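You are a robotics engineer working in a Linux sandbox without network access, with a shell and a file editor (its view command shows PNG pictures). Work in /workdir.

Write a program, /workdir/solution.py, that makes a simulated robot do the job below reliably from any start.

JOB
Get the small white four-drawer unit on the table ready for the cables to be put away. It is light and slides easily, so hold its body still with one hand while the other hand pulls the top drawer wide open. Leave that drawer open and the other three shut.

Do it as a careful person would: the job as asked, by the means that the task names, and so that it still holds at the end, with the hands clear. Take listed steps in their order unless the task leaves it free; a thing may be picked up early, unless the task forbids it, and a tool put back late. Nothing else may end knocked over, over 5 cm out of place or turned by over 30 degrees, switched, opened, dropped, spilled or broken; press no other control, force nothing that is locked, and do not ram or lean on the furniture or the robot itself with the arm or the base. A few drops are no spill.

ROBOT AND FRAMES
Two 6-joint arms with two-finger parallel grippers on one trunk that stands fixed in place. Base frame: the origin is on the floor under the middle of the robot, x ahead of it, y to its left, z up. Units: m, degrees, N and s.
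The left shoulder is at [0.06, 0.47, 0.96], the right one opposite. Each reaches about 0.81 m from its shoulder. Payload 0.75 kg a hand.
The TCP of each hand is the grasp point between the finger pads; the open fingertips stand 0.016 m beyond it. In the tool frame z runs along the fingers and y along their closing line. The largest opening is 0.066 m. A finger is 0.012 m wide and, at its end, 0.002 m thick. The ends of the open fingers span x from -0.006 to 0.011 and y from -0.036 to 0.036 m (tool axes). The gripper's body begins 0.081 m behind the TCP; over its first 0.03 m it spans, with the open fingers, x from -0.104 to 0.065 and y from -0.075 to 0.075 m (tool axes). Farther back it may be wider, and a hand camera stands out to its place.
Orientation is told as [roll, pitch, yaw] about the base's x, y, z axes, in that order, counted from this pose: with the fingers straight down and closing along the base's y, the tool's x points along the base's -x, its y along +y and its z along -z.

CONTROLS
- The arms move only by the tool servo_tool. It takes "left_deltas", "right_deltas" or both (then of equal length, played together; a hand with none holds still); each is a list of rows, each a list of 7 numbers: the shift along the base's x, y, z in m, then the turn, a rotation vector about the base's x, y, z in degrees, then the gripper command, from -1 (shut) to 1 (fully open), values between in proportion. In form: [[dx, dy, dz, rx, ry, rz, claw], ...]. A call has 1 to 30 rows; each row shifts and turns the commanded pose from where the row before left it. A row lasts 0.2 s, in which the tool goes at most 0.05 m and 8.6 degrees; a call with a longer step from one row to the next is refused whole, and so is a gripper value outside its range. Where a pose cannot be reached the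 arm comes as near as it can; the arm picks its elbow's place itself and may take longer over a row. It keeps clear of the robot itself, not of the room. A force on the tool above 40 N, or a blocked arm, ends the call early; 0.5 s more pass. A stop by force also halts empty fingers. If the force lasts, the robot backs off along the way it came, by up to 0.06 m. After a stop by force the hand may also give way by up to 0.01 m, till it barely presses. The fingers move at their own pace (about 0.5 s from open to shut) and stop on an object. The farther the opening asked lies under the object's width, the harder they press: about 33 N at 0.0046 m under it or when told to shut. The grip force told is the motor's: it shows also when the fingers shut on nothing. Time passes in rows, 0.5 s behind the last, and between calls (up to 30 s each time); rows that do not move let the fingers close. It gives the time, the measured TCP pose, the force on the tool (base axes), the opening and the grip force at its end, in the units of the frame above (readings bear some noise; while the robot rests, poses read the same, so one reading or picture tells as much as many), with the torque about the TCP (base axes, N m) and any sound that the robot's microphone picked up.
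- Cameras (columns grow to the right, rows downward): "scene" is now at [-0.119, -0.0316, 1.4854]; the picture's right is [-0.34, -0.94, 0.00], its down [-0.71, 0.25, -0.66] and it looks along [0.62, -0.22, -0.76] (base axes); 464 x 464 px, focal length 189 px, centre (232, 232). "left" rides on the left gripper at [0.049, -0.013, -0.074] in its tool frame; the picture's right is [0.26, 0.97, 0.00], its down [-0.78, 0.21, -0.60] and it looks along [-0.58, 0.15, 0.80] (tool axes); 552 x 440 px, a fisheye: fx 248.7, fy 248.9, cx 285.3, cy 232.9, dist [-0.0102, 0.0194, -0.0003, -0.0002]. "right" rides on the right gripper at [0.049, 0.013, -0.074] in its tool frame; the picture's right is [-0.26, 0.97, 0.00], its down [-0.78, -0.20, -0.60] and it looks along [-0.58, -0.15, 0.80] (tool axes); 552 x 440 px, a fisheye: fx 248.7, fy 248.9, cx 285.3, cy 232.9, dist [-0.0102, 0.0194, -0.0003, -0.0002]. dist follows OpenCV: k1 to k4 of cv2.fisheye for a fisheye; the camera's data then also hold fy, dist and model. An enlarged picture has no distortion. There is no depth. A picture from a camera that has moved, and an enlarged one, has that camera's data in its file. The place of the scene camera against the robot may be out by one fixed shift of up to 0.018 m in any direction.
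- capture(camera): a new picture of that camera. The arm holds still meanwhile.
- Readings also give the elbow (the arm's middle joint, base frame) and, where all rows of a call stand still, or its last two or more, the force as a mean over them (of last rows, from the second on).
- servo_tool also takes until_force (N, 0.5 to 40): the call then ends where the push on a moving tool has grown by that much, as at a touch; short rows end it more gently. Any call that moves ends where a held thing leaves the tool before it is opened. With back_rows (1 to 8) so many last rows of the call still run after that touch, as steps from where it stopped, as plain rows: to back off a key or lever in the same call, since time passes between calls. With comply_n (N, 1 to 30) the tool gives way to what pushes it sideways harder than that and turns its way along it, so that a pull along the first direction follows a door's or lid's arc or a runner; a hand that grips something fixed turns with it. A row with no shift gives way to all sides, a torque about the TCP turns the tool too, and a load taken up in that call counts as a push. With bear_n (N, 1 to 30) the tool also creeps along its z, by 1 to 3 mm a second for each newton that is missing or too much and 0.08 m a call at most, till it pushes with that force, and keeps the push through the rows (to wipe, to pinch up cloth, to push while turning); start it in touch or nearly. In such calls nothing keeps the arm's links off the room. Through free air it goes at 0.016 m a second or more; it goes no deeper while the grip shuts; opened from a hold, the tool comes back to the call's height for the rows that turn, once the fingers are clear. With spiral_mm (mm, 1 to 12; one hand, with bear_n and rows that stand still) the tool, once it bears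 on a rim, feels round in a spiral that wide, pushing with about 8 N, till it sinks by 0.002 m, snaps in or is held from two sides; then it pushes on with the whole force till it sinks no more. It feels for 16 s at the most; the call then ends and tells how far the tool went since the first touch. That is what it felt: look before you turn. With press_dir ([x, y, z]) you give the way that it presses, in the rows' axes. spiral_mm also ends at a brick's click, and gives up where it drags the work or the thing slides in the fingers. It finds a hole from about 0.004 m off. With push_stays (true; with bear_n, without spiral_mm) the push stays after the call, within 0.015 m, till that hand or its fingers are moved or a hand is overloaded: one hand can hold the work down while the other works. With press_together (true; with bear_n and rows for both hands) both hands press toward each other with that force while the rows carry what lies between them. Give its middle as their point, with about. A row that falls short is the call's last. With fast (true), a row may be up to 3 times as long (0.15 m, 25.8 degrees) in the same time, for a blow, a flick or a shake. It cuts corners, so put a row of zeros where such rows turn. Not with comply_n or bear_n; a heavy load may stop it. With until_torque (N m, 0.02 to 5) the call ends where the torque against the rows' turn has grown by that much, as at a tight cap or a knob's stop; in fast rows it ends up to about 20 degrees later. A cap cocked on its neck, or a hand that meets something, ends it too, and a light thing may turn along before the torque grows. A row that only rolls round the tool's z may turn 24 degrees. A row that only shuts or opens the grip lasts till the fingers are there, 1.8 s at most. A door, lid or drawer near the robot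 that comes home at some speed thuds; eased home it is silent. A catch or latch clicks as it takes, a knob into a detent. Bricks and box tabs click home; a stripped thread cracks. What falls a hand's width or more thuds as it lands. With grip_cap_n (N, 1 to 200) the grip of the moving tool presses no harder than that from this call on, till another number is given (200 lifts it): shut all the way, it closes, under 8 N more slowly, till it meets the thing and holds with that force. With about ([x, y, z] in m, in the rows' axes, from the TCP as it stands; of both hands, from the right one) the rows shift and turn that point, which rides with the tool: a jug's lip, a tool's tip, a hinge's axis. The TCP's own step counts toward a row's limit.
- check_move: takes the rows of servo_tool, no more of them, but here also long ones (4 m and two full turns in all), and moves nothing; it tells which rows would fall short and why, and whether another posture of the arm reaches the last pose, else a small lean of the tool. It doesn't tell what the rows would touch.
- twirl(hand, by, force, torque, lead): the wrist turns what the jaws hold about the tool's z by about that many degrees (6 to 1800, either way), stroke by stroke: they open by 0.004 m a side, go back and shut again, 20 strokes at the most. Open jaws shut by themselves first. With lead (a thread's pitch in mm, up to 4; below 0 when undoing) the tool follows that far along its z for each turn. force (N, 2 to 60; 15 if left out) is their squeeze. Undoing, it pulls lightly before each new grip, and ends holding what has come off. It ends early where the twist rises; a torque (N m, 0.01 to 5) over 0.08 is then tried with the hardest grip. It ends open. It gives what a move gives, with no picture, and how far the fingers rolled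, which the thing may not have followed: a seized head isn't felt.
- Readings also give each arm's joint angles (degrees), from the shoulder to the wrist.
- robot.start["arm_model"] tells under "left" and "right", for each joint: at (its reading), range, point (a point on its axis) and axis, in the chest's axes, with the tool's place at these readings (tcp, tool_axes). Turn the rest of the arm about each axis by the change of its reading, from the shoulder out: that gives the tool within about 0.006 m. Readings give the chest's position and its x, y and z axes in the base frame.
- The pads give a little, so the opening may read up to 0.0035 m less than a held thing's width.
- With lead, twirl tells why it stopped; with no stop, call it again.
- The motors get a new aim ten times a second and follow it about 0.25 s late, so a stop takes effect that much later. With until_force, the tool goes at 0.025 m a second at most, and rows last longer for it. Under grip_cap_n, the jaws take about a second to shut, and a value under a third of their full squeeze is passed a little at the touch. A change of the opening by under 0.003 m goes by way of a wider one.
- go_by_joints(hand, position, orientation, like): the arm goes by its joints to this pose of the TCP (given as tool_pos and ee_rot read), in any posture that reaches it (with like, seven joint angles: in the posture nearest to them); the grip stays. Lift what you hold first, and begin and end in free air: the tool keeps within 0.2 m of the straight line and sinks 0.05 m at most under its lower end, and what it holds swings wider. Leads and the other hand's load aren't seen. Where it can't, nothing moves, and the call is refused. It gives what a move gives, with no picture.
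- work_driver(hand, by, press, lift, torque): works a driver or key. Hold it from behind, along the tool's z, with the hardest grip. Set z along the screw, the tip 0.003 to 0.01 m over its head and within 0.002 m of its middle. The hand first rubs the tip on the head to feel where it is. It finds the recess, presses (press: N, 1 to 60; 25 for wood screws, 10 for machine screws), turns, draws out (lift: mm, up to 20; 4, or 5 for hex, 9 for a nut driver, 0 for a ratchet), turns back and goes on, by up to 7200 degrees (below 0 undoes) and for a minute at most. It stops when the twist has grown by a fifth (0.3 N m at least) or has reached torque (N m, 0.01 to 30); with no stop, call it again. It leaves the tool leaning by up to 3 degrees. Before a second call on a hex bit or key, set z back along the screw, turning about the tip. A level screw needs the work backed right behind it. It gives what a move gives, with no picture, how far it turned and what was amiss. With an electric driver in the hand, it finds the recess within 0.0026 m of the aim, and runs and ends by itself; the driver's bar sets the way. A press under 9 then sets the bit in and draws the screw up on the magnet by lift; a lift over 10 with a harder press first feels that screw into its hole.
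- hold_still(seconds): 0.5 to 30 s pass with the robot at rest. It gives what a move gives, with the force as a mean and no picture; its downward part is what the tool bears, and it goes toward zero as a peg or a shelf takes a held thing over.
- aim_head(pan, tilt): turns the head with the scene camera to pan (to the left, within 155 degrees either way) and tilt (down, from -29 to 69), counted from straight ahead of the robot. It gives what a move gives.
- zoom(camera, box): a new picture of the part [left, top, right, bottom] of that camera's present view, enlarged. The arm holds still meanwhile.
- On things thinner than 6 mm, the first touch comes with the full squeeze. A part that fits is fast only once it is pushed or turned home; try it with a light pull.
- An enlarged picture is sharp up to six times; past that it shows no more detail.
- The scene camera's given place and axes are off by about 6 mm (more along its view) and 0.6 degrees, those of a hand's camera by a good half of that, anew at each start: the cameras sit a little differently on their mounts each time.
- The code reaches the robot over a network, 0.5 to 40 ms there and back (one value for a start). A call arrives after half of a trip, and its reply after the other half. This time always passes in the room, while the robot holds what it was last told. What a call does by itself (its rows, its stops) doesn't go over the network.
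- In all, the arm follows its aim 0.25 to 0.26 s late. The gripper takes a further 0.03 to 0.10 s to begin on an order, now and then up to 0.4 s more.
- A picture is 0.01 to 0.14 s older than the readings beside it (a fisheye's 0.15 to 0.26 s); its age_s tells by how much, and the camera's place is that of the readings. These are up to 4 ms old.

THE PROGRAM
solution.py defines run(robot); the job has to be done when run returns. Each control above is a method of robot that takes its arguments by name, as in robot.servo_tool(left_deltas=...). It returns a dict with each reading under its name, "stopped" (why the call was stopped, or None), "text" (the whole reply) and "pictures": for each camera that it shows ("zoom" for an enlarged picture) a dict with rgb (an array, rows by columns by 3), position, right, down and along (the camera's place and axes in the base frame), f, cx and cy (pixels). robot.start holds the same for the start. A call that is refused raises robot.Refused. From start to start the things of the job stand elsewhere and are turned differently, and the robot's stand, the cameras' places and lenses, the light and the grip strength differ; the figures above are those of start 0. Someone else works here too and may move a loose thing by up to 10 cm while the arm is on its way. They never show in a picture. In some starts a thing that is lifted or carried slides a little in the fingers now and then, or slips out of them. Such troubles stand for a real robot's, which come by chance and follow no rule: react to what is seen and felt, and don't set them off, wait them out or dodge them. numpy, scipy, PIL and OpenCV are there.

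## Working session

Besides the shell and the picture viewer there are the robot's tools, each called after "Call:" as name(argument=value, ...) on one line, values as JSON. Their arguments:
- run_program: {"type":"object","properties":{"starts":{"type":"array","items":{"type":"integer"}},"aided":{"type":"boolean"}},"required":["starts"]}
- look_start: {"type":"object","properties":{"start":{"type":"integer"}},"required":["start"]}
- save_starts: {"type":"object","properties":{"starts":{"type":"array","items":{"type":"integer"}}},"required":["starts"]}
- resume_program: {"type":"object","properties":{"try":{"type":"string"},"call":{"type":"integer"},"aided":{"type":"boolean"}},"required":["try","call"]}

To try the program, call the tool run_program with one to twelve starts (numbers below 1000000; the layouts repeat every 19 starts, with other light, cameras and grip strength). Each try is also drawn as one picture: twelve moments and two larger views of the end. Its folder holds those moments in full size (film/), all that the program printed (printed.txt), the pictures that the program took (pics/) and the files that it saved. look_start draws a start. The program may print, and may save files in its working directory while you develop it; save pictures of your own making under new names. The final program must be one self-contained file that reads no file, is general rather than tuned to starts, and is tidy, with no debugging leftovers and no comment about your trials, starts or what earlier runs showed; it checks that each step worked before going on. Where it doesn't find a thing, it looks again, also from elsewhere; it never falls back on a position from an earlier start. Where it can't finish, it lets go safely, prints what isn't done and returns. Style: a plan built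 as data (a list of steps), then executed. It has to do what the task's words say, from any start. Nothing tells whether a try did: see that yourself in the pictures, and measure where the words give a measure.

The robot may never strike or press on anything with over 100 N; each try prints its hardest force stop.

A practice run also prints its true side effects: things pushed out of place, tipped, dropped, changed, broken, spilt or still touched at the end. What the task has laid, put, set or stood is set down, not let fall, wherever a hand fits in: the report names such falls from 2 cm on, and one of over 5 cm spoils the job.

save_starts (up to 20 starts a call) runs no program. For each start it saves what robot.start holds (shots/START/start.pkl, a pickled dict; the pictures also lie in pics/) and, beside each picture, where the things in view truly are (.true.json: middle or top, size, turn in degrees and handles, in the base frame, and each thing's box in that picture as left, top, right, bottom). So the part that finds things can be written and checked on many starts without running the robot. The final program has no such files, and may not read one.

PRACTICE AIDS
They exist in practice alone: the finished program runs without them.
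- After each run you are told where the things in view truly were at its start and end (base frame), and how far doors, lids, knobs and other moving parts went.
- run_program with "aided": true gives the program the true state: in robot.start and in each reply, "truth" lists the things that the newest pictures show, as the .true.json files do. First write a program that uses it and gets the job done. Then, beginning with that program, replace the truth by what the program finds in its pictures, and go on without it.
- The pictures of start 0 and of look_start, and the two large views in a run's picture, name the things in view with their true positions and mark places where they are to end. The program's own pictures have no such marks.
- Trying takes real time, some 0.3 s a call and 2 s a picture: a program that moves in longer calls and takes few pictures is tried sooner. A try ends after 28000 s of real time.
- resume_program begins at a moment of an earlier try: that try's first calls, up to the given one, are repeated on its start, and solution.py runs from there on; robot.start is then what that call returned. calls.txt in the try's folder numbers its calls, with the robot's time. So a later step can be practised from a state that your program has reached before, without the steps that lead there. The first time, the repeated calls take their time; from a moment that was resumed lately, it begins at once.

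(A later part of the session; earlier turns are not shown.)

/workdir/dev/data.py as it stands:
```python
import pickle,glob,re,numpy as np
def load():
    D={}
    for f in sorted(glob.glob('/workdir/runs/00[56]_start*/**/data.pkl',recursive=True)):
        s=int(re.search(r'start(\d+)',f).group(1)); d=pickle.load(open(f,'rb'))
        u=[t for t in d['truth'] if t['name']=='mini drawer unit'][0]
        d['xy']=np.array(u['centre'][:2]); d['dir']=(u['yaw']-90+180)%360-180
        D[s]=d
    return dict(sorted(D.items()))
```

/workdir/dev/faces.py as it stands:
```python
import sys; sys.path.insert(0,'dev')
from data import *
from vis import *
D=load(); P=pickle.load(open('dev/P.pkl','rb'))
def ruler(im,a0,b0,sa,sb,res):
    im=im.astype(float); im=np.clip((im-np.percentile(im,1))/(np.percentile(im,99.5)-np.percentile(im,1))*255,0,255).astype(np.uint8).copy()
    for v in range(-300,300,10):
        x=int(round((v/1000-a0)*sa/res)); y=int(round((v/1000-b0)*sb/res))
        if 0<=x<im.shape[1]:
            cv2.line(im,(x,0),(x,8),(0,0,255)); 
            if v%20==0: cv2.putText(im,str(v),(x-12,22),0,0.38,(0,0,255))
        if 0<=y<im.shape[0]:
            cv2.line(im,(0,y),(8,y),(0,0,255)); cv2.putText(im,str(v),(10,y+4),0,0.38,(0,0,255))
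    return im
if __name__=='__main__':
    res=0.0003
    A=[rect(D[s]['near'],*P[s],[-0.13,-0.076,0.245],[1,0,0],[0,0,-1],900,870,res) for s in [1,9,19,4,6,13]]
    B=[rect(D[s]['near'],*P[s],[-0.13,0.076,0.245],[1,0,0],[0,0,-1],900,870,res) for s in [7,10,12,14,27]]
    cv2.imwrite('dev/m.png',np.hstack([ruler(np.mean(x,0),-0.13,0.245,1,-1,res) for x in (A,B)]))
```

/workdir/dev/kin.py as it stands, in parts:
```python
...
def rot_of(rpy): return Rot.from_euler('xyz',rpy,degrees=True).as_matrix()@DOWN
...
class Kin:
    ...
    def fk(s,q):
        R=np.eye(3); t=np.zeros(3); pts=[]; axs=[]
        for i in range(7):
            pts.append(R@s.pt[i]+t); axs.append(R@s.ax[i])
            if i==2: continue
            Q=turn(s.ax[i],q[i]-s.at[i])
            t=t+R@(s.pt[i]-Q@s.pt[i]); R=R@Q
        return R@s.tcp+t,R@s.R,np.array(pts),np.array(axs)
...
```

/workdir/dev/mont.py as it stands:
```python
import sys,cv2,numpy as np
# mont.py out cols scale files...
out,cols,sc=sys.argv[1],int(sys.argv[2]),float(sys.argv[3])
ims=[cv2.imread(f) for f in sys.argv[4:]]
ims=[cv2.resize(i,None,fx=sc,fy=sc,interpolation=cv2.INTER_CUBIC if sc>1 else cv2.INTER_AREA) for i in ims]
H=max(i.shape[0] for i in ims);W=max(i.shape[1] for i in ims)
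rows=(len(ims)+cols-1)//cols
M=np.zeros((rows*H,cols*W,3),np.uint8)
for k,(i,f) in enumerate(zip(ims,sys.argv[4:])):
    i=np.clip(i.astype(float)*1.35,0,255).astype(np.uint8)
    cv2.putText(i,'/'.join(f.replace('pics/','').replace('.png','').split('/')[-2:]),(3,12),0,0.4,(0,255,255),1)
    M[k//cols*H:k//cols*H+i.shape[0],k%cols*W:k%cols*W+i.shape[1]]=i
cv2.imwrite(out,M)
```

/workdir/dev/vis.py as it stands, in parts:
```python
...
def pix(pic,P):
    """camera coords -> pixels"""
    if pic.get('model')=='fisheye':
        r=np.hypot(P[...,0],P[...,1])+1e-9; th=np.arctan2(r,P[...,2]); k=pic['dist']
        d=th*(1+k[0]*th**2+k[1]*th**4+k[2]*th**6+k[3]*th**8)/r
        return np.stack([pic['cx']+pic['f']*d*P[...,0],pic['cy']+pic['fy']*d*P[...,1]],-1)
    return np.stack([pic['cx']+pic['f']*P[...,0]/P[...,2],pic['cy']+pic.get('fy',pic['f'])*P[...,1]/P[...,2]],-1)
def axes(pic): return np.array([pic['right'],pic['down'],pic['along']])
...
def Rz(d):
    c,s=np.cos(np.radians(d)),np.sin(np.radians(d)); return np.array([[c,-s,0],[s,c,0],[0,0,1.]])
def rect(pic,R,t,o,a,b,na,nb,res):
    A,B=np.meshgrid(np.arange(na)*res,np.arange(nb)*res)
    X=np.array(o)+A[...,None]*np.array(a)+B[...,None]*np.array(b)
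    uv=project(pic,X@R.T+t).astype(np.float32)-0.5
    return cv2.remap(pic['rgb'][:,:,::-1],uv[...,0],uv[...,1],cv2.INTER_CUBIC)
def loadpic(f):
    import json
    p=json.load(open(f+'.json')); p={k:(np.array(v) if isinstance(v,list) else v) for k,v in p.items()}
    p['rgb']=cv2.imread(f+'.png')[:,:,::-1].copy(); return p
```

```bash
cd /workdir; cat > dev/fr.py <<'E'
import sys,pickle; sys.path.insert(0,'dev')
from kin import *
np.set_printoptions(precision=2,suppress=True,linewidth=200)
st,log=pickle.load(open('runs/007_start20/log.pkl','rb'))
k=Kin(st,'right'); I=[0,1,3,4,5,6]
prev=None; E=[];T=[];DQ=[]
for i,(cp,cR,r,stop) in enumerate(log):
    q=np.array(r['right_joint angles']); p=np.array(r['right_tool_pos']); R=rot_of(r['right_ee_rot'])
    a,B,pts,axs=k.fk(q)
    J=np.vstack([np.cross(axs,a-pts).T,axs.T])[:,I]
    e=np.degrees(np.linalg.solve(J,np.r_[cp-p,Rot.from_matrix(cR@R.T).as_rotvec()]))
    tau=J.T@np.r_[r['right_force'],r['right_ft_torque']]
    dq=(q-prev)[I] if prev is not None else np.zeros(6); prev=q
    E.append(e);T.append(tau);DQ.append(dq)
    if i<12 or 43<i<68 or 73<i<80: print(i,'fkerr',(a-p)*1000,'p-cmd',(p-cp)*1000,'lag',e,'dq',dq,'tau',tau)
E,T,DQ=map(np.array,(E,T,DQ))
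for j in range(6):
    m=DQ[:,j]>0.5; n=DQ[:,j]<-0.5
    c=np.polyfit(T[:,j],E[:,j],1)
    print(j,'+',E[m,j].mean().round(2),E[m,j].std().round(2),'-',E[n,j].mean().round(2),E[n,j].std().round(2),'deg/Nm',c,np.std(E[:,j]-np.polyval(c,T[:,j])).round(3))
E
python3 dev/fr.py; ls runs/007_start20/pics/*.png | tr '\n' ' '
```

```text
0 fkerr [ 0.12 -0.15 -0.27] p-cmd [-2.57 -2.04 -0.4 ] lag [-0.01  0.85 -1.49 -0.07  0.57 -0.02] dq [0. 0. 0. 0. 0. 0.] tau [0.52 2.58 5.9  0.3  4.01 0.03]
1 fkerr [-0.23  0.2  -0.01] p-cmd [-3.55 -2.23 -0.8 ] lag [-0.07  0.77 -1.49 -0.06  0.23 -0.08] dq [-0.6  5.4 -5.3  0.   0.2 -0.7] tau [ 0.33  2.58  6.27  0.2   5.14 -0.01]
2 fkerr [-0.18  0.27  0.21] p-cmd [ 3.9  2.9 -3.9] lag [-0.05 -1.05  0.46 -0.07  0.29 -0.06] dq [-13.2 -37.4  38.5   0.1  -1.3 -13.2] tau [ 0.06 -0.44 -4.75 -0.06 -3.37  0.03]
3 fkerr [ 0.05 -0.18 -0.08] p-cmd [-2.98 -2.56  0.3 ] lag [ 0.28  0.67 -1.46 -0.54  0.15 -0.38] dq [-21.9  32.7  29.2  95.  -10.1 -84.8] tau [ 2.15 -1.85  2.03 -1.51  1.86  0.04]
4 fkerr [-0.16 -0.14 -0.09] p-cmd [-2.56 -0.28  1.82] lag [ 0.09  0.69 -1.27 -0.57  0.21 -0.72] dq [ -9.    7.   -9.6 -11.    9.   -5. ] tau [ 2.75 -1.78  2.24 -1.27  2.08  0.05]
5 fkerr [-0.31  0.22 -0.37] p-cmd [ -0.07  -2.51 -13.31] lag [ 0.35 -1.86 -0.41 -0.2  -0.52 -0.11] dq [ 4.9 -8.2  0.   7.4 -6.8 17.1] tau [-1.17  3.37  0.52 -0.45 -1.5  -0.05]
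6 fkerr [ 0.04  0.13 -0.1 ] p-cmd [-0.1   0.6  -6.75] lag [-0.05 -0.68 -0.97 -0.91  0.42 -0.56] dq [-6.8 -0.1  0.  -4.8  5.   0. ] tau [ 0.19  1.49  0.83 -0.48 -0.94 -0.01]
7 fkerr [ 0.15 -0.03 -0.39] p-cmd [ 1.76 -1.19 -5.78] lag [ 0.14 -0.87 -0.23 -0.55  0.15 -0.6 ] dq [ 13.6  -4.8  28.7  24.4  -0.3 -24. ] tau [-1.99  3.72 -0.45  0.92 -3.01  0.03]
8 fkerr [0.1  0.13 0.24] p-cmd [-3.04 -0.27  0.72] lag [ 0.02  0.7  -1.74 -1.13  0.33 -0.07] dq [ -4.3   6.5 -32.8 -24.4  -3.4  23.3] tau [ 2.88 -2.    1.86 -1.07  2.12 -0.01]
9 fkerr [ 0.17  0.2  -0.23] p-cmd [ 0.31 -0.72 -6.26] lag [ 0.12 -1.11 -0.16 -0.16 -0.25 -0.46] dq [ -2.6 -10.7  22.2   8.   -1.   -5.6] tau [-2.06  2.88 -1.31  0.86 -2.16  0.03]
10 fkerr [-0.28  0.13  0.1 ] p-cmd [-2.14 -0.41  1.67] lag [ 0.07  0.54 -1.15 -0.8   0.02 -0.46] dq [ -3.6  10.4 -12.5  -6.6   2.9  -1.2] tau [ 2.66 -1.75  1.94 -1.26  1.78 -0.08]
11 fkerr [-0.33  0.32 -0.56] p-cmd [-2.57 -3.5  -0.05] lag [ 0.4   0.32 -0.98 -0.08 -0.41 -0.22] dq [ 8.1  6.1 -8.7  8.  -7.   2.5] tau [ 2.34 -1.96  1.88 -1.41  2.78 -0.  ]
44 fkerr [ 0.1  -0.05 -0.31] p-cmd [-2.47  0.43  1.3 ] lag [-0.    0.52 -1.27 -0.91  0.12 -0.61] dq [-18.6   9.9  -4.6 -19.3  15.9  -4.8] tau [ 2.19 -1.36  2.44 -1.41  1.72  0.03]
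45 fkerr [ 0.32 -0.16 -0.09] p-cmd [-2.74 -3.06  1.2 ] lag [ 0.5   0.22 -0.88 -0.21 -0.63 -0.55] dq [ 1.   0.2 -0.1  0.7 -0.1 -0.1] tau [ 1.73 -1.01  1.58 -1.13  1.91  0.05]
46 fkerr [-0.05  0.12 -0.4 ] p-cmd [-1.72 -2.95  1.  ] lag [ 0.47  0.12 -0.74 -0.33 -0.58 -0.5 ] dq [ 1.6  0.   0.   1.2 -1.  -0.1] tau [ 0.29 -1.09 -0.12 -0.01  1.1   0.03]
47 fkerr [-0.31  0.49 -0.14] p-cmd [-1.2  -2.93  1.  ] lag [ 0.45  0.07 -0.63 -0.35 -0.58 -0.45] dq [ 1.6  0.   0.   1.3 -0.8  0. ] tau [ 0.07 -1.21 -0.09 -0.06  1.2   0.03]
48 fkerr [ 0.02  0.23 -0.26] p-cmd [-1.27 -2.92  0.9 ] lag [ 0.44  0.08 -0.58 -0.23 -0.56 -0.51] dq [ 1.5  0.   0.   1.2 -0.9  0. ] tau [-0.64 -0.51 -0.64  0.28  0.38  0.  ]
49 fkerr [0.28 0.26 0.02] p-cmd [-1.25 -3.21  0.6 ] lag [ 0.47 -0.01 -0.59 -0.27 -0.68 -0.4 ] dq [ 1.5  0.   0.   1.3 -0.9  0. ] tau [-0.11 -0.62 -0.28  0.03  0.65  0.02]
50 fkerr [0.18 0.21 0.2 ] p-cmd [-1.53 -2.79  0.4 ] lag [ 0.39  0.09 -0.76 -0.37 -0.51 -0.33] dq [ 1.6  0.   0.   1.3 -0.9 -0.1] tau [ 0.3  -0.81  0.05 -0.12  0.97  0.06]
51 fkerr [-0.06  0.49 -0.02] p-cmd [-1.8  -3.38  0.4 ] lag [ 0.46  0.13 -0.85 -0.32 -0.57 -0.37] dq [ 1.5  0.   0.   1.2 -0.9  0. ] tau [ 0.48 -0.93  0.25 -0.3   1.1   0.01]
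52 fkerr [ 0.08 -0.29  0.24] p-cmd [-2.48 -3.56  0.2 ] lag [ 0.46  0.24 -1.04 -0.28 -0.51 -0.29] dq [ 1.4  0.   0.   1.2 -0.8  0. ] tau [ 1.47 -1.55  1.57 -1.23  2.19  0.01]
53 fkerr [-0.48  0.19 -0.12] p-cmd [-2.56 -3.65  1.  ] lag [ 0.45  0.33 -1.09 -0.35 -0.6  -0.23] dq [ 1.6  0.  -0.2  1.2 -0.9  0. ] tau [ 2.01 -1.85  1.95 -1.5   2.51 -0.02]
54 fkerr [ 0.31  0.04 -0.04] p-cmd [-2.53 -3.54  0.6 ] lag [ 0.42  0.33 -1.09 -0.34 -0.51 -0.12] dq [ 1.5  0.2 -0.4  1.3 -1.   0. ] tau [ 2.27 -1.89  2.09 -1.65  2.64 -0.03]
55 fkerr [ 0.23 -0.19 -0.03] p-cmd [-1.4  -0.84  0.2 ] lag [ 0.04  0.21 -0.86 -0.75 -0.08 -0.2 ] dq [-0.4  0.   0.  -0.2  0.   0. ] tau [ 2.02 -1.53  1.42 -0.97  1.38 -0.05]
56 fkerr [-0.09  0.21  0.23] p-cmd [-0.56 -0.75 -0.1 ] lag [ 0.04  0.17 -0.74 -0.76  0.07 -0.27] dq [-0.7  0.   0.  -0.6  0.4  0. ] tau [ 0.8  -1.47  0.67 -0.37  0.84  0.  ]
57 fkerr [-0.03  0.06 -0.42] p-cmd [ 0.08 -0.76  0.1 ] lag [ 0.07  0.03 -0.5  -0.7  -0.07 -0.29] dq [-0.8  0.1  0.  -0.6  0.5  0. ] tau [ 0.41 -0.84 -0.52  0.46 -0.07  0.06]
58 fkerr [-0.31  0.39 -0.27] p-cmd [ 0.72 -1.26  0.  ] lag [ 0.16 -0.01 -0.45 -0.7  -0.06 -0.31] dq [-0.8  0.   0.  -0.7  0.5  0. ] tau [-0.42 -0.85 -1.54  1.12 -0.62  0.03]
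59 fkerr [-0.02  0.27 -0.19] p-cmd [ 0.96 -0.67 -0.4 ] lag [ 0.08 -0.11 -0.36 -0.76 -0.01 -0.29] dq [-0.7  0.   0.  -0.6  0.3  0. ] tau [-0.34 -0.74 -0.94  0.7  -0.42 -0.02]
60 fkerr [-0.38  0.44 -0.38] p-cmd [ 1.4  -1.08 -0.3 ] lag [ 0.16 -0.13 -0.27 -0.7  -0.04 -0.37] dq [-0.8  0.   0.1 -0.6  0.5  0. ] tau [-0.45 -0.41 -1.11  0.84 -0.72 -0.02]
61 fkerr [-0.07 -0.24 -0.45] p-cmd [ 1.23 -1.29 -0.5 ] lag [ 0.19 -0.15 -0.31 -0.67 -0.06 -0.42] dq [-0.9  0.   0.1 -0.7  0.5  0. ] tau [-1.06 -0.06 -1.56  1.15 -1.18 -0.01]
62 fkerr [ 0.02 -0.15 -0.19] p-cmd [ 0.87 -0.29 -0.8 ] lag [ 0.04 -0.21 -0.28 -0.71 -0.03 -0.39] dq [-0.6  0.   0.  -0.6  0.4  0. ] tau [-0.26 -0.61 -1.01  0.76 -0.54  0.  ]
63 fkerr [-0.12  0.47 -0.32] p-cmd [ 1.51 -1.1  -0.7 ] lag [ 0.17 -0.21 -0.23 -0.68 -0.04 -0.44] dq [-0.8  0.   0.  -0.6  0.4  0. ] tau [-0.46 -0.35 -1.1   0.88 -0.76  0.01]
64 fkerr [-0.07 -0.26 -0.28] p-cmd [ 1.25 -0.61 -0.8 ] lag [ 0.09 -0.24 -0.2  -0.65 -0.05 -0.45] dq [-0.8  0.   0.1 -0.6  0.5  0. ] tau [-1.24 -0.24 -1.52  1.13 -1.06  0.  ]
65 fkerr [-0.15 -0.07 -0.38] p-cmd [ 1.05 -0.81 -0.9 ] lag [ 0.12 -0.24 -0.24 -0.63 -0.06 -0.41] dq [ 0.   0.   0.  -0.1  0.   0. ] tau [-0.43 -0.23 -1.24  0.94 -0.89 -0.01]
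66 fkerr [-0.05  0.03 -0.28] p-cmd [ 0.95 -0.91 -3.  ] lag [ 0.14 -0.56 -0.25 -0.62 -0.08 -0.19] dq [0.  0.  0.  0.  0.  0.1] tau [-0.89  0.31 -1.12  0.87 -1.17 -0.02]
67 fkerr [ 0.05  0.03 -0.18] p-cmd [ 0.85 -0.91 -5.1 ] lag [ 0.14 -0.88 -0.25 -0.63 -0.09 -0.16] dq [0.  0.  0.  0.  0.  0.3] tau [-1.03  0.89 -1.39  1.03 -1.67 -0.05]
74 fkerr [-0.18  0.18  0.29] p-cmd [  0.35  -1.11 -10.  ] lag [ 0.16 -1.62 -0.39 -0.69 -0.18 -0.18] dq [ 0.  -0.3  0.   0.   0.   0.3] tau [-2.14  3.31 -1.18  0.96 -3.07 -0.02]
75 fkerr [-0.08  0.28  0.29] p-cmd [ 0.25 -1.21 -8.  ] lag [ 0.18 -1.29 -0.43 -0.67 -0.18 -0.47] dq [0. 0. 0. 0. 0. 0.] tau [-1.69  2.18 -1.26  0.98 -2.36  0.02]
76 fkerr [-0.4   0.25 -0.13] p-cmd [ 0.15 -1.21 -5.9 ] lag [ 0.17 -0.96 -0.46 -0.67 -0.18 -0.48] dq [ 0.   0.   0.1  0.   0.  -0.3] tau [-1.41  1.84 -1.24  0.97 -2.12  0.01]
77 fkerr [-0.29 -0.19 -0.33] p-cmd [ 0.15 -1.41 -3.9 ] lag [ 0.21 -0.64 -0.47 -0.63 -0.19 -0.58] dq [-0.1  0.   0.  -0.1  0.  -0.2] tau [-0.16  0.68 -0.21  0.26 -0.82  0.01]
78 fkerr [-0.29 -0.19 -0.33] p-cmd [ 0.15 -1.41 -1.9 ] lag [ 0.21 -0.33 -0.48 -0.63 -0.18 -0.58] dq [ 0.   0.   0.   0.   0.  -0.3] tau [ 0.12 -0.26 -0.21  0.17 -0.05  0.  ]
79 fkerr [-0.19 -0.19 -0.33] p-cmd [ 0.05 -1.41  0.1 ] lag [ 0.21 -0.01 -0.51 -0.63 -0.18 -0.57] dq [ 0.   0.   0.   0.   0.  -0.3] tau [ 0.25 -1.1  -0.06  0.06  0.49  0.02]
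0 + 0.45 0.17 - 0.09 0.09 deg/Nm [-0.01  0.25] 0.198
1 + 0.46 0.21 - -1.49 0.35 deg/Nm [-0.34 -0.26] 0.393
2 + -0.19 0.34 - -1.3 0.3 deg/Nm [-0.24 -0.61] 0.274
3 + -0.22 0.41 - -0.7 0.18 deg/Nm [ 0.02 -0.47] 0.358
4 + 0.08 0.22 - -0.42 0.28 deg/Nm [-0.01 -0.18] 0.301
5 + -0.02 0.21 - -0.53 0.22 deg/Nm [-4.43 -0.31] 0.235
runs/007_start20/pics/000_left.png runs/007_start20/pics/000_right.png runs/007_start20/pics/000_scene.png runs/007_start20/pics/003_right.png runs/007_start20/pics/006_right.png runs/007_start20/pics/007_zoom.png runs/007_start20/pics/109_right.png runs/007_start20/pics/110_zoom.png runs/007_start20/pics/112_right.png runs/007_start20/pics/113_zoom.png runs/007_start20/pics/116_right.png runs/007_start20/pics/117_zoom.png runs/007_start20/pics/119_right.png runs/007_start20/pics/120_zoom.png runs/007_start20/pics/122_right.png runs/007_start20/pics/123_zoom.png runs/007_start20/pics/125_right.png runs/007_start20/pics/126_zoom.png runs/007_start20/pics/129_right.png runs/007_start20/pics/130_zoom.png 
```

```bash
cd /workdir; p=runs/007_start20/pics; python3 dev/mont.py dev/m.png 3 1 $p/006_right.png $p/007_zoom.png $p/110_zoom.png $p/113_zoom.png $p/117_zoom.png $p/120_zoom.png $p/123_zoom.png $p/126_zoom.png $p/130_zoom.png
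```

```text
(no output)
```

View /workdir/dev/m.png

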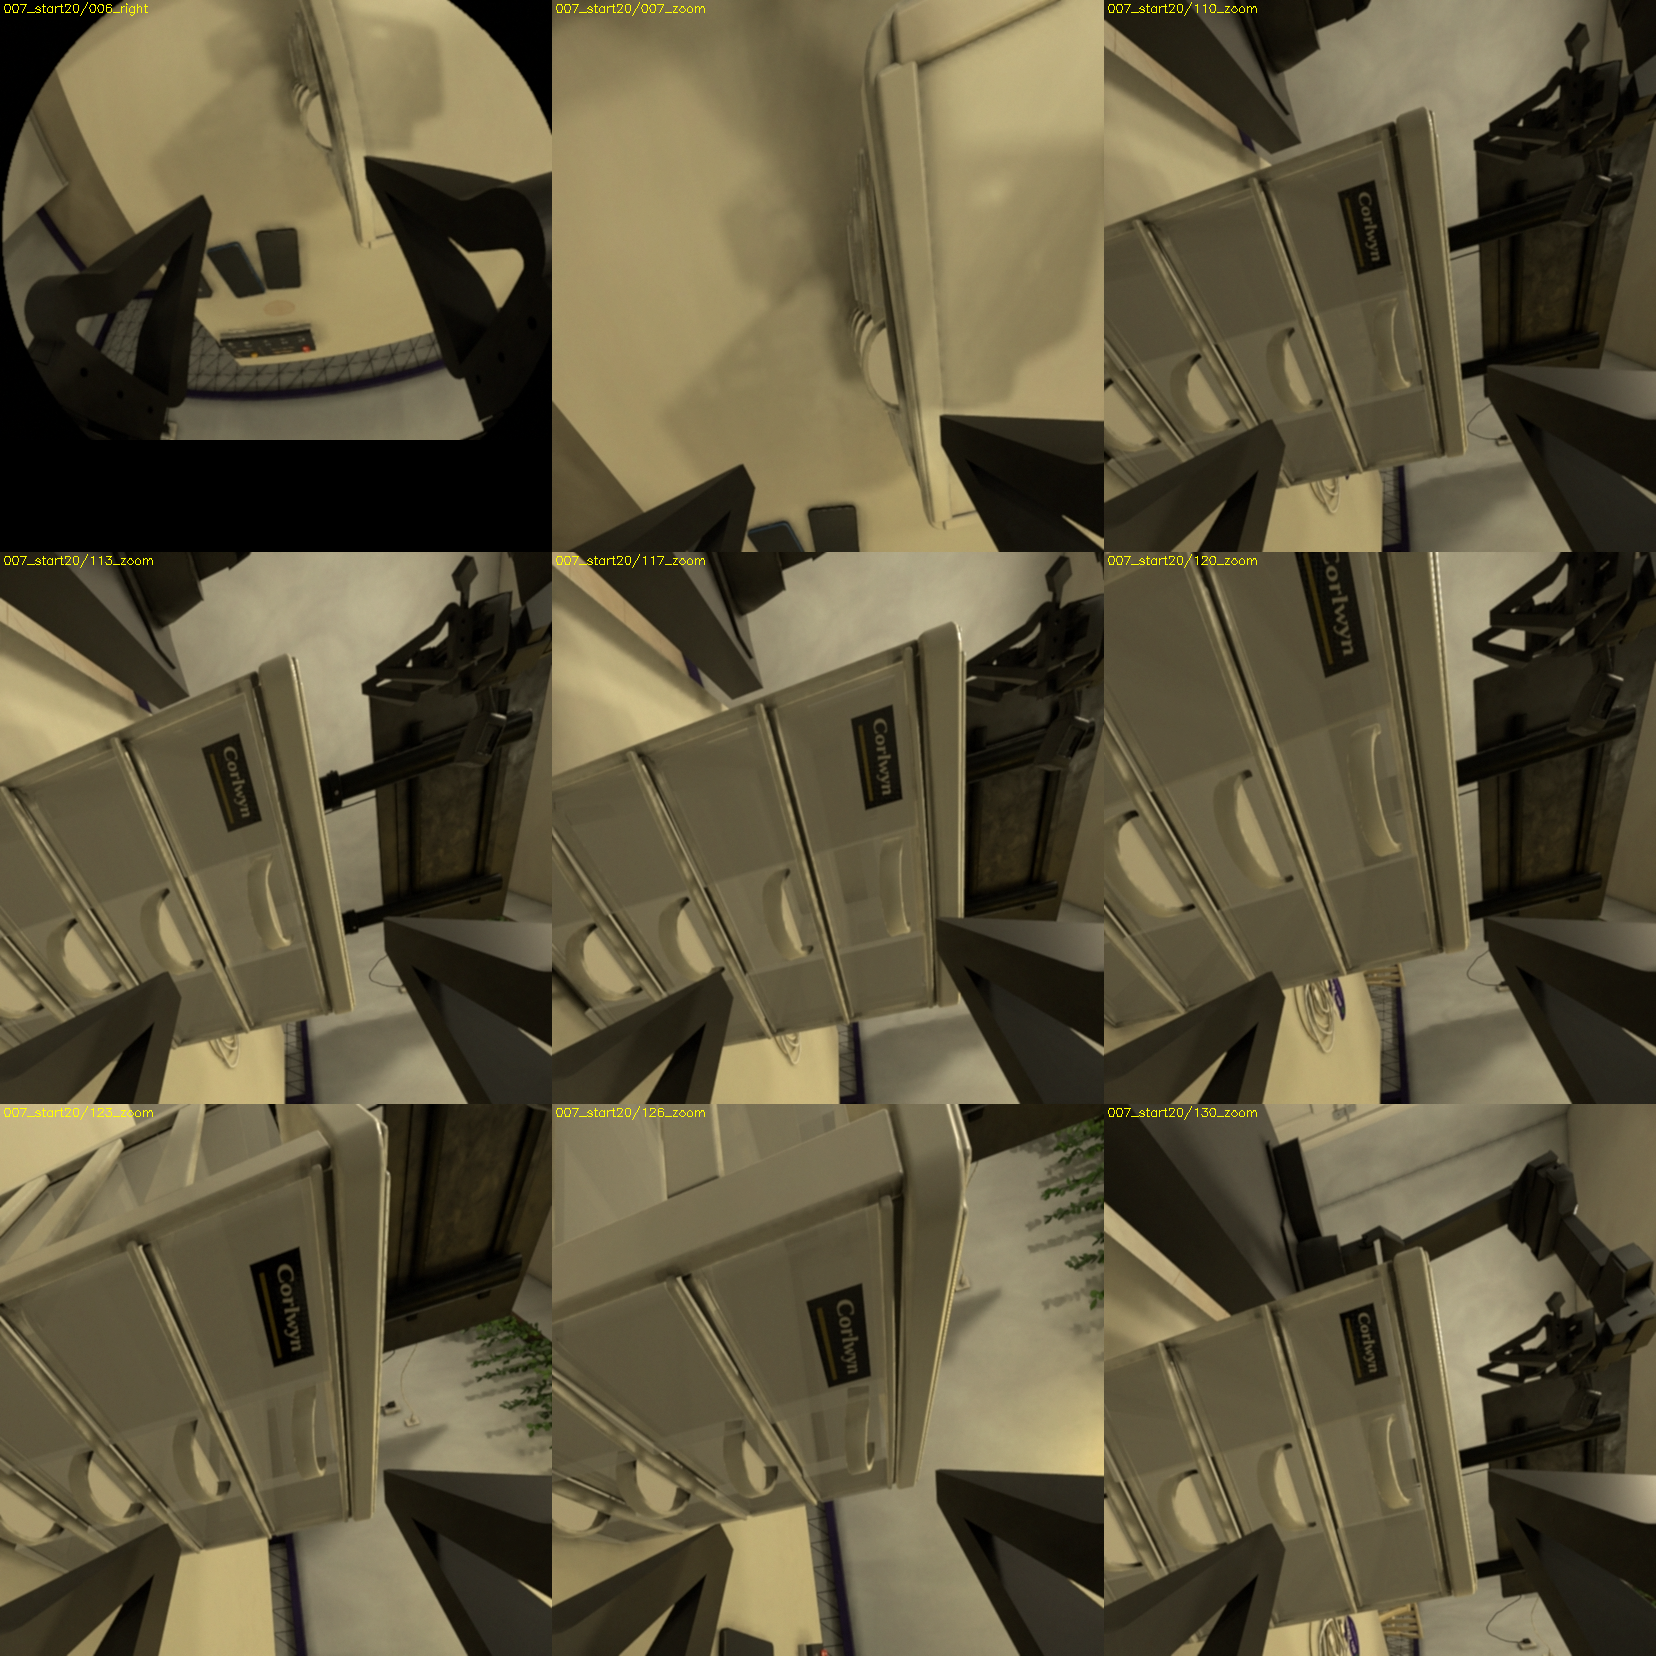

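```bash
cd /workdir; python3 - <<'E'
import cv2,numpy as np
p='runs/007_start20/pics/'
ims=[]
for n,(x0,y0) in [('110',(140,90)),('117',(190,60)),('123',(120,20)),('120',(130,40))]:
    im=cv2.imread(p+n+'_zoom.png')[y0:y0+400,x0:x0+280].astype(float)
    im=np.clip((im-35)*2.3,0,255).astype(np.uint8)
    im=cv2.resize(im,None,fx=2.4,fy=2.4,interpolation=cv2.INTER_CUBIC)
    ims.append(im)
cv2.imwrite('dev/m.png',np.hstack(ims[:2]));cv2.imwrite('dev/m2.png',np.hstack(ims[2:]))
E
```

```text
(no output)
```

View /workdir/dev/m.png

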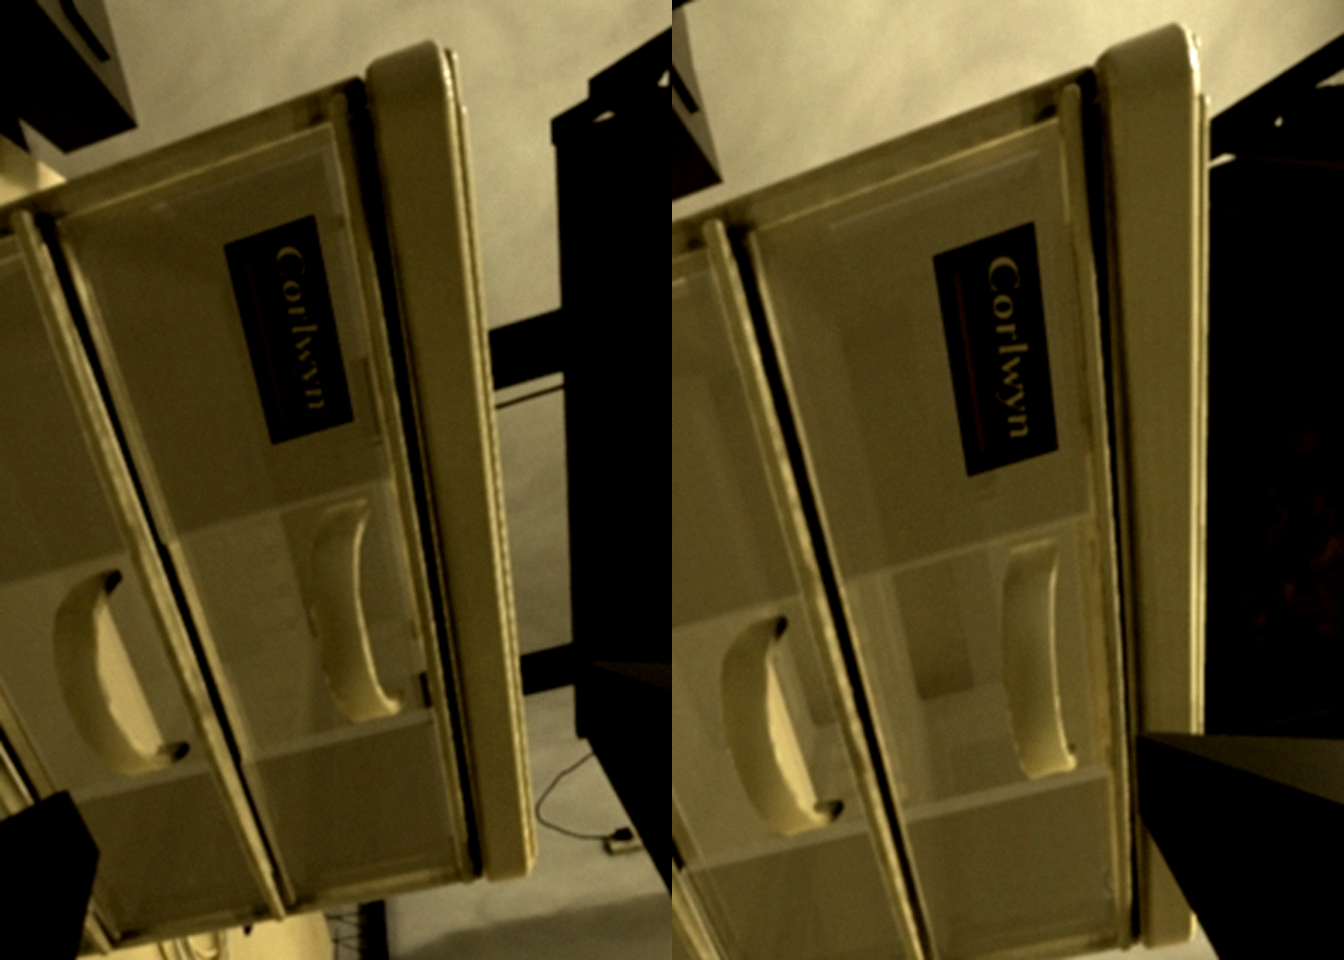

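View /workdir/dev/m2.png

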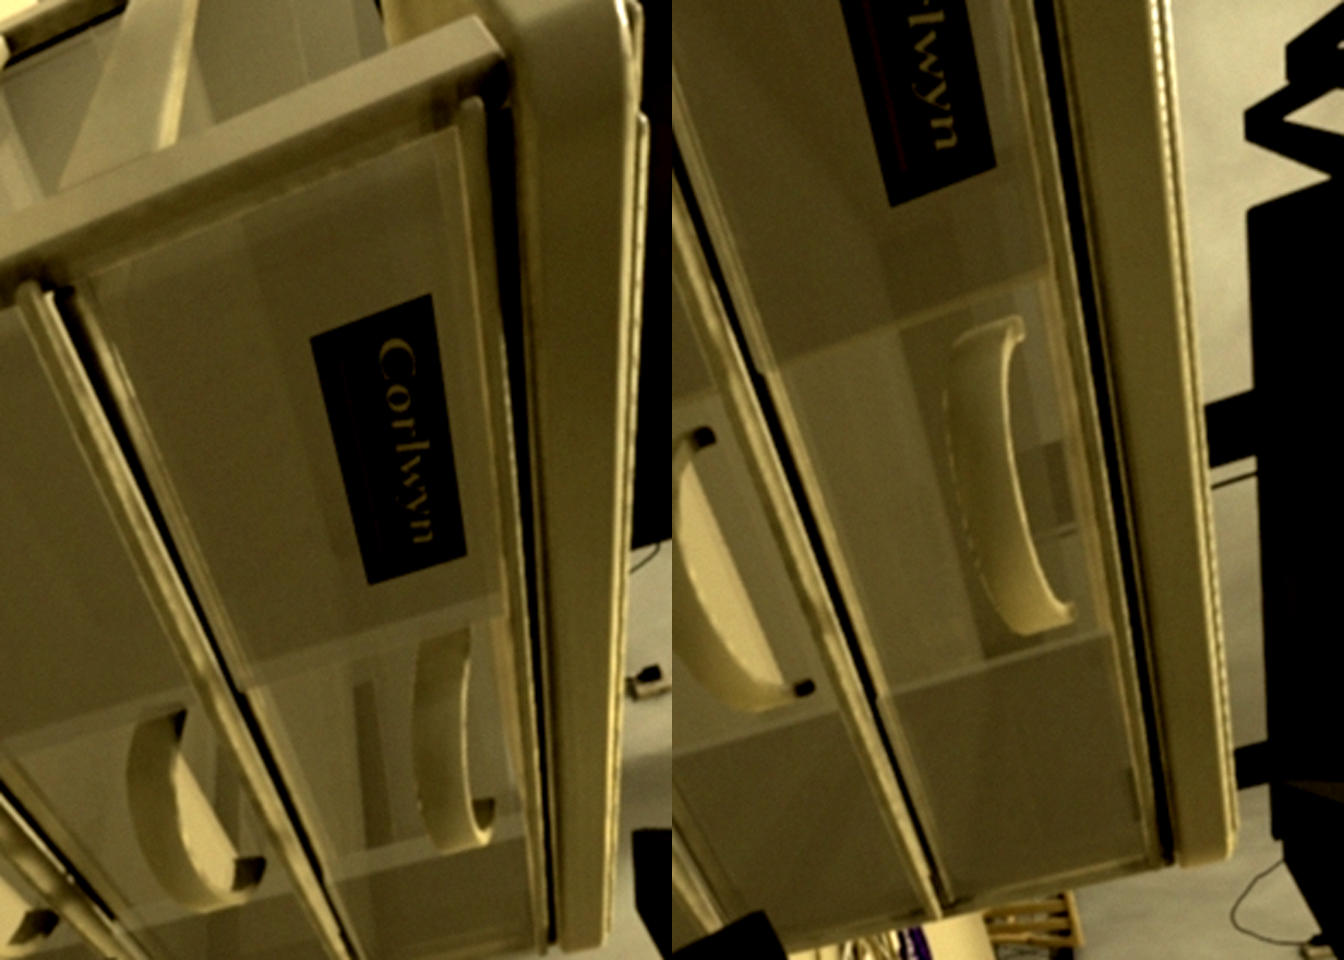

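```bash
cd /workdir; cat > dev/ba.py <<'E'
import sys,pickle; sys.path.insert(0,'dev')
from vis import *
from scipy.optimize import least_squares
np.set_printoptions(precision=1,suppress=True,linewidth=200)
p='runs/007_start20/pics/'
O={}
def add(n,off,dx,sc=2.4,**pts):
    for k,(x,y) in pts.items(): O[n,k]=np.array([(x-dx)/sc+off[0],y/sc+off[1]])
add('110',(140,90),0,lTL=(315,214),lTR=(354,420),lBR=(273,444),lBL=(223,243),p2L=(22,211),p2R=(281,918),p1L=(337,95),cL=(366,68),cR=(486,880),rTL=(390,475),rTR=(436,720),rBL=(170,540),rBR=(243,765),h1L=(367,501),h1R=(401,697),h2L=(119,572),h2R=(187,745))
add('117',(190,60),672,lTL=(1034,222),lTR=(1058,449),lBR=(968,476),lBL=(933,255),p2L=(712,222),p1L=(1070,85),cL=(1096,62),cR=(1143,948),rTL=(1090,513),rTR=(1110,776),h1L=(1058,540),h1R=(1075,757),h2L=(785,618),h2R=(841,803))
add('123',(120,20),0,lTL=(431,293),lTR=(467,554),lBR=(369,585),lBL=(310,338),p2L=(28,283),p1L=(473,98),rTL=(500,612),rBL=(240,690),h1R=(493,800),h2R=(265,858),cR=(560,950))
add('120',(130,40),672,lTR=(997,167),lBR=(892,207),p2R=(938,918),cR=(1181,866),rTL=(1048,268),rTR=(1110,630),rBL=(762,370),rBR=(877,698),h1L=(1022,318),h1R=(1074,610),h2L=(713,428),h2R=(813,680))
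add('126',(0,-1104),552,1,lTL=(860,1283),lTR=(871,1378),lBR=(830,1387),lBL=(806,1299),p2L=(676,1277),p1L=(886,1196),p2R=(812,1504),h2R=(778,1466),cR=(900,1488))
add('113',(0,-552),0,1,lTL=(239,733),lTR=(262,821),lBR=(231,831),lBL=(202,747),p2L=(115,739),p2R=(247,1032),cR=(335,1013),h2L=(168,889),h2R=(202,961))
add('130',(0,-1104),1104,1,lTL=(1375,1299),lTR=(1388,1377),lBR=(1358,1386),lBL=(1339,1311),p2L=(1257,1308),p2R=(1363,1607),cR=(1457,1594),h2L=(1291,1444),h2R=(1315,1522))
V=sorted({n for n,k in O}); pics={n:loadpic(p+n+'_zoom') for n in V}
R0=Rz(-87); t0=np.array([0.409,0.028,0.75])
names='lx1 lx2 ly1 ly2 lz1 lz2 px py pz cy cz rx ry rz1 rz2 hx hy'.split()
x0=np.array([109,112,-64,-37,201,186,108,73,211,74,214,113,24,207,165,110,20.])
def model(m):
    d=dict(zip(names,m/1000)); g=lambda *a:np.array([d[x] if isinstance(x,str) else x for x in a]); M=np.array([1,-1,1]); dn=np.array([0,0,-.0525])
    return dict(lTL=g('lx1','ly1','lz1'),lTR=g('lx2','ly2','lz1'),lBR=g('lx2','ly2','lz2'),lBL=g('lx1','ly1','lz2'),p1L=g('px','py','pz')*M,p2L=g('px','py','pz')*M+dn,p2R=g('px','py','pz')+dn,cL=g(.1045,'cy','cz')*M,cR=g(.1045,'cy','cz'),
      rTL=g('rx','ry','rz1')*M,rTR=g('rx','ry','rz1'),rBL=g('rx','ry','rz2')*M,rBR=g('rx','ry','rz2'),h1L=g('hx','hy',.198)*M,h1R=g('hx','hy',.198),h2L=g('hx','hy',.198)*M+dn,h2R=g('hx','hy',.198)+dn)
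def poses(v):
    out={}
    for i,n in enumerate(V):
        A=axes(pics[n]); e=v[12+6*i:18+6*i]
        Rm=A@Rot.from_rotvec(v[:3]*0.01).as_matrix()@R0; tm=A@(t0+v[3:6]/1000-pics[n]['position'])
        Q=Rot.from_rotvec((v[6:9]+e[:3])*0.01).as_matrix()
        out[n]=(Q@Rm,Q@tm+(v[9:12]+e[3:])/1000)
    return out
def res(x):
    M=model(x[:17]); v=x[17:]; Ps=poses(v)
    r=[pix(pics[n],Ps[n][0]@M[k]+Ps[n][1])-o for (n,k),o in O.items()]
    return np.r_[np.ravel(r),v[:12]/10,v[12:]/1.0]
s=least_squares(res,np.r_[x0,np.zeros(12+6*len(V))],loss='soft_l1')
print(dict(zip(names,s.x[:17].round(1).tolist()))); print(s.x[17:].reshape(-1,6)); print(np.abs(s.fun[:2*len(O)]).mean())
pickle.dump(poses(s.x[17:]),open('dev/HP.pkl','wb'))
E
python3 dev/ba.py
```

```text
{'lx1': 109.2, 'lx2': 112.0, 'ly1': -62.3, 'ly2': -34.5, 'lz1': 198.5, 'lz2': 183.9, 'px': 104.9, 'py': 74.3, 'pz': 205.8, 'cy': 75.9, 'cz': 209.9, 'rx': 111.2, 'ry': 24.1, 'rz1': 203.0, 'rz2': 158.7, 'hx': 103.4, 'hy': 20.1}
[[ -0.4  -3.2   0.9   9.5   0.6   6. ]
 [  0.   -2.1   5.8   2.7  -4.9 -10.9]
 [  1.1  -0.2   0.1  -0.3  -3.4   3.8]
 [  0.8   0.7   0.4   4.   -0.5  -0.6]
 [  0.2  -1.   -0.5  -3.8  -0.1  -0.5]
 [ -1.4   0.9   0.5   0.5   1.2   1.2]
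 [ -1.   -0.4   0.2  -0.1   0.6  -1.3]
 [ -3.2   0.6   0.3   0.1  -0.2   0.5]
 [  2.8  -0.7  -2.   -0.2   0.5  -0.5]]
0.7724906784235838
```

```bash
cd /workdir; python3 - <<'E'
s=open('dev/ba.py').read()
s=s.replace("V=sorted(","""ARC=[]
def arc(n,off,dx,k,top,pts):
    for x,y in pts: ARC.append((n,k,top,np.array([(x-dx)/2.4+off[0],y/2.4+off[1]])))
arc('110',(140,90),0,0,1,[(357,560),(360,610),(372,660)]);arc('110',(140,90),0,0,0,[(309,560),(312,610),(325,670)])
arc('117',(190,60),672,0,1,[(1054,600),(1053,650),(1058,700)]);arc('117',(190,60),672,0,0,[(1003,600),(1003,660),(1012,720)])
arc('123',(120,20),0,0,1,[(465,680),(463,740),(470,800)]);arc('123',(120,20),0,0,0,[(414,700),(414,760),(423,820)])
arc('120',(130,40),672,0,1,[(1005,380),(1008,440),(1020,510),(1040,570)]);arc('120',(130,40),672,0,0,[(945,400),(950,480),(970,560)])
arc('110',(140,90),0,1,1,[(95,630),(102,680),(125,730)]);arc('110',(140,90),0,1,0,[(54,650),(65,710),(90,750)])
arc('117',(190,60),672,1,1,[(764,690),(775,750),(795,795)]);arc('117',(190,60),672,1,0,[(721,700),(735,765)])
arc('123',(120,20),0,1,1,[(170,790),(180,835),(205,868)]);arc('123',(120,20),0,1,0,[(127,770),(140,835),(170,885)])
V=sorted(""")
s=s.replace("cy cz rx","cy hz rx").replace("hx hy'","hx hy ax az1 az0 ay'").replace("110,20.])","110,20.,125,200,192,21])").replace("'cy','cz'","'cy',.2145").replace("'hy',.198","'hy','hz'")
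s=s.replace("17]","21]").replace("[17:","[21:").replace("return np.r_[np.ravel(r),","""d=dict(zip(names,x/1000)); a=np.linspace(-1.5,1.5,600); ra=[]
    for n,k,top,o in ARC:
        C=np.c_[d['hx']+(d['ax']-d['hx'])*np.cos(a),d['ay']*np.sin(a),np.full(600,(d['az1'] if top else d['az0'])-k*.0525)]
        uv=pix(pics[n],C@Ps[n][0].T+Ps[n][1]); i=min(598,np.argmin(np.linalg.norm(uv-o,axis=1))); t=uv[i+1]-uv[i]; t/=np.linalg.norm(t); e=o-uv[i]; ra.append(t[0]*e[1]-t[1]*e[0])
    return np.r_[np.ravel(r),ra,""")
s+="\nprint(s.fun[2*len(O):2*len(O)+len(ARC)])\n"
open('dev/ba2.py','w').write(s)
E
python3 dev/ba2.py; python3 - <<'E'
import sys; sys.path.insert(0,'dev')
from faces import *
HP=pickle.load(open('dev/HP.pkl','rb')); ims=[]
for n in ['110','117']:
    pic=loadpic('runs/007_start20/pics/'+n+'_zoom'); pic.update(position=np.zeros(3),right=[1,0,0],down=[0,1,0],along=[0,0,1])
    ims.append(ruler(rect(pic,*HP[n],[0.107,-0.09,0.24],[0,1,0],[0,0,-1],900,750,0.0002),-0.09,0.24,1,-1,0.0002))
cv2.imwrite('dev/m.png',np.hstack(ims))
E
```

```text
{'lx1': 109.5, 'lx2': 112.4, 'ly1': -62.0, 'ly2': -34.3, 'lz1': 203.4, 'lz2': 188.8, 'px': 105.5, 'py': 74.1, 'pz': 210.5, 'cy': 75.6, 'hz': 202.6, 'rx': 111.5, 'ry': 23.9, 'rz1': 207.8, 'rz2': 163.6, 'hx': 104.2, 'hy': 20.0, 'ax': 125.3, 'az1': 198.1, 'az0': 189.3, 'ay': 16.0}
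[[  1.2  -1.5   0.1   7.6   4.4   3.8]
 [  1.   -0.6   4.8  -0.1  -3.3 -11.3]
 [  0.9  -0.4  -0.   -0.2  -3.8   3.2]
 [  0.8   0.6   0.3   4.   -0.6  -1.2]
 [  0.2  -0.8  -0.3  -4.5  -0.2  -0.1]
 [ -1.1   1.2   0.9   0.3   1.4   1.2]
 [ -1.   -0.3   0.2  -0.1   0.5  -1.1]
 [ -3.3   0.7   0.2   0.1  -0.1   0.3]
 [  3.   -0.8  -2.3  -0.1   0.6  -0.6]]
0.8102513652019891
[-2.   0.4 -0.2 -1.3  0.4  0.7 -4.2  0.7  1.5 -4.9  0.3  0.6 -5.5 -0.4  1.  -4.8 -0.4  1.2 -2.5  0.5  1.5 -0.7 -1.2  2.3  2.8  0.1 -0.2 -0.5  0.4  1.   1.4  0.1  0.5  0.2 -0.3 -0.5  1.5  2.3 -1.3
 -0.4 -0.4 -1.4]
```

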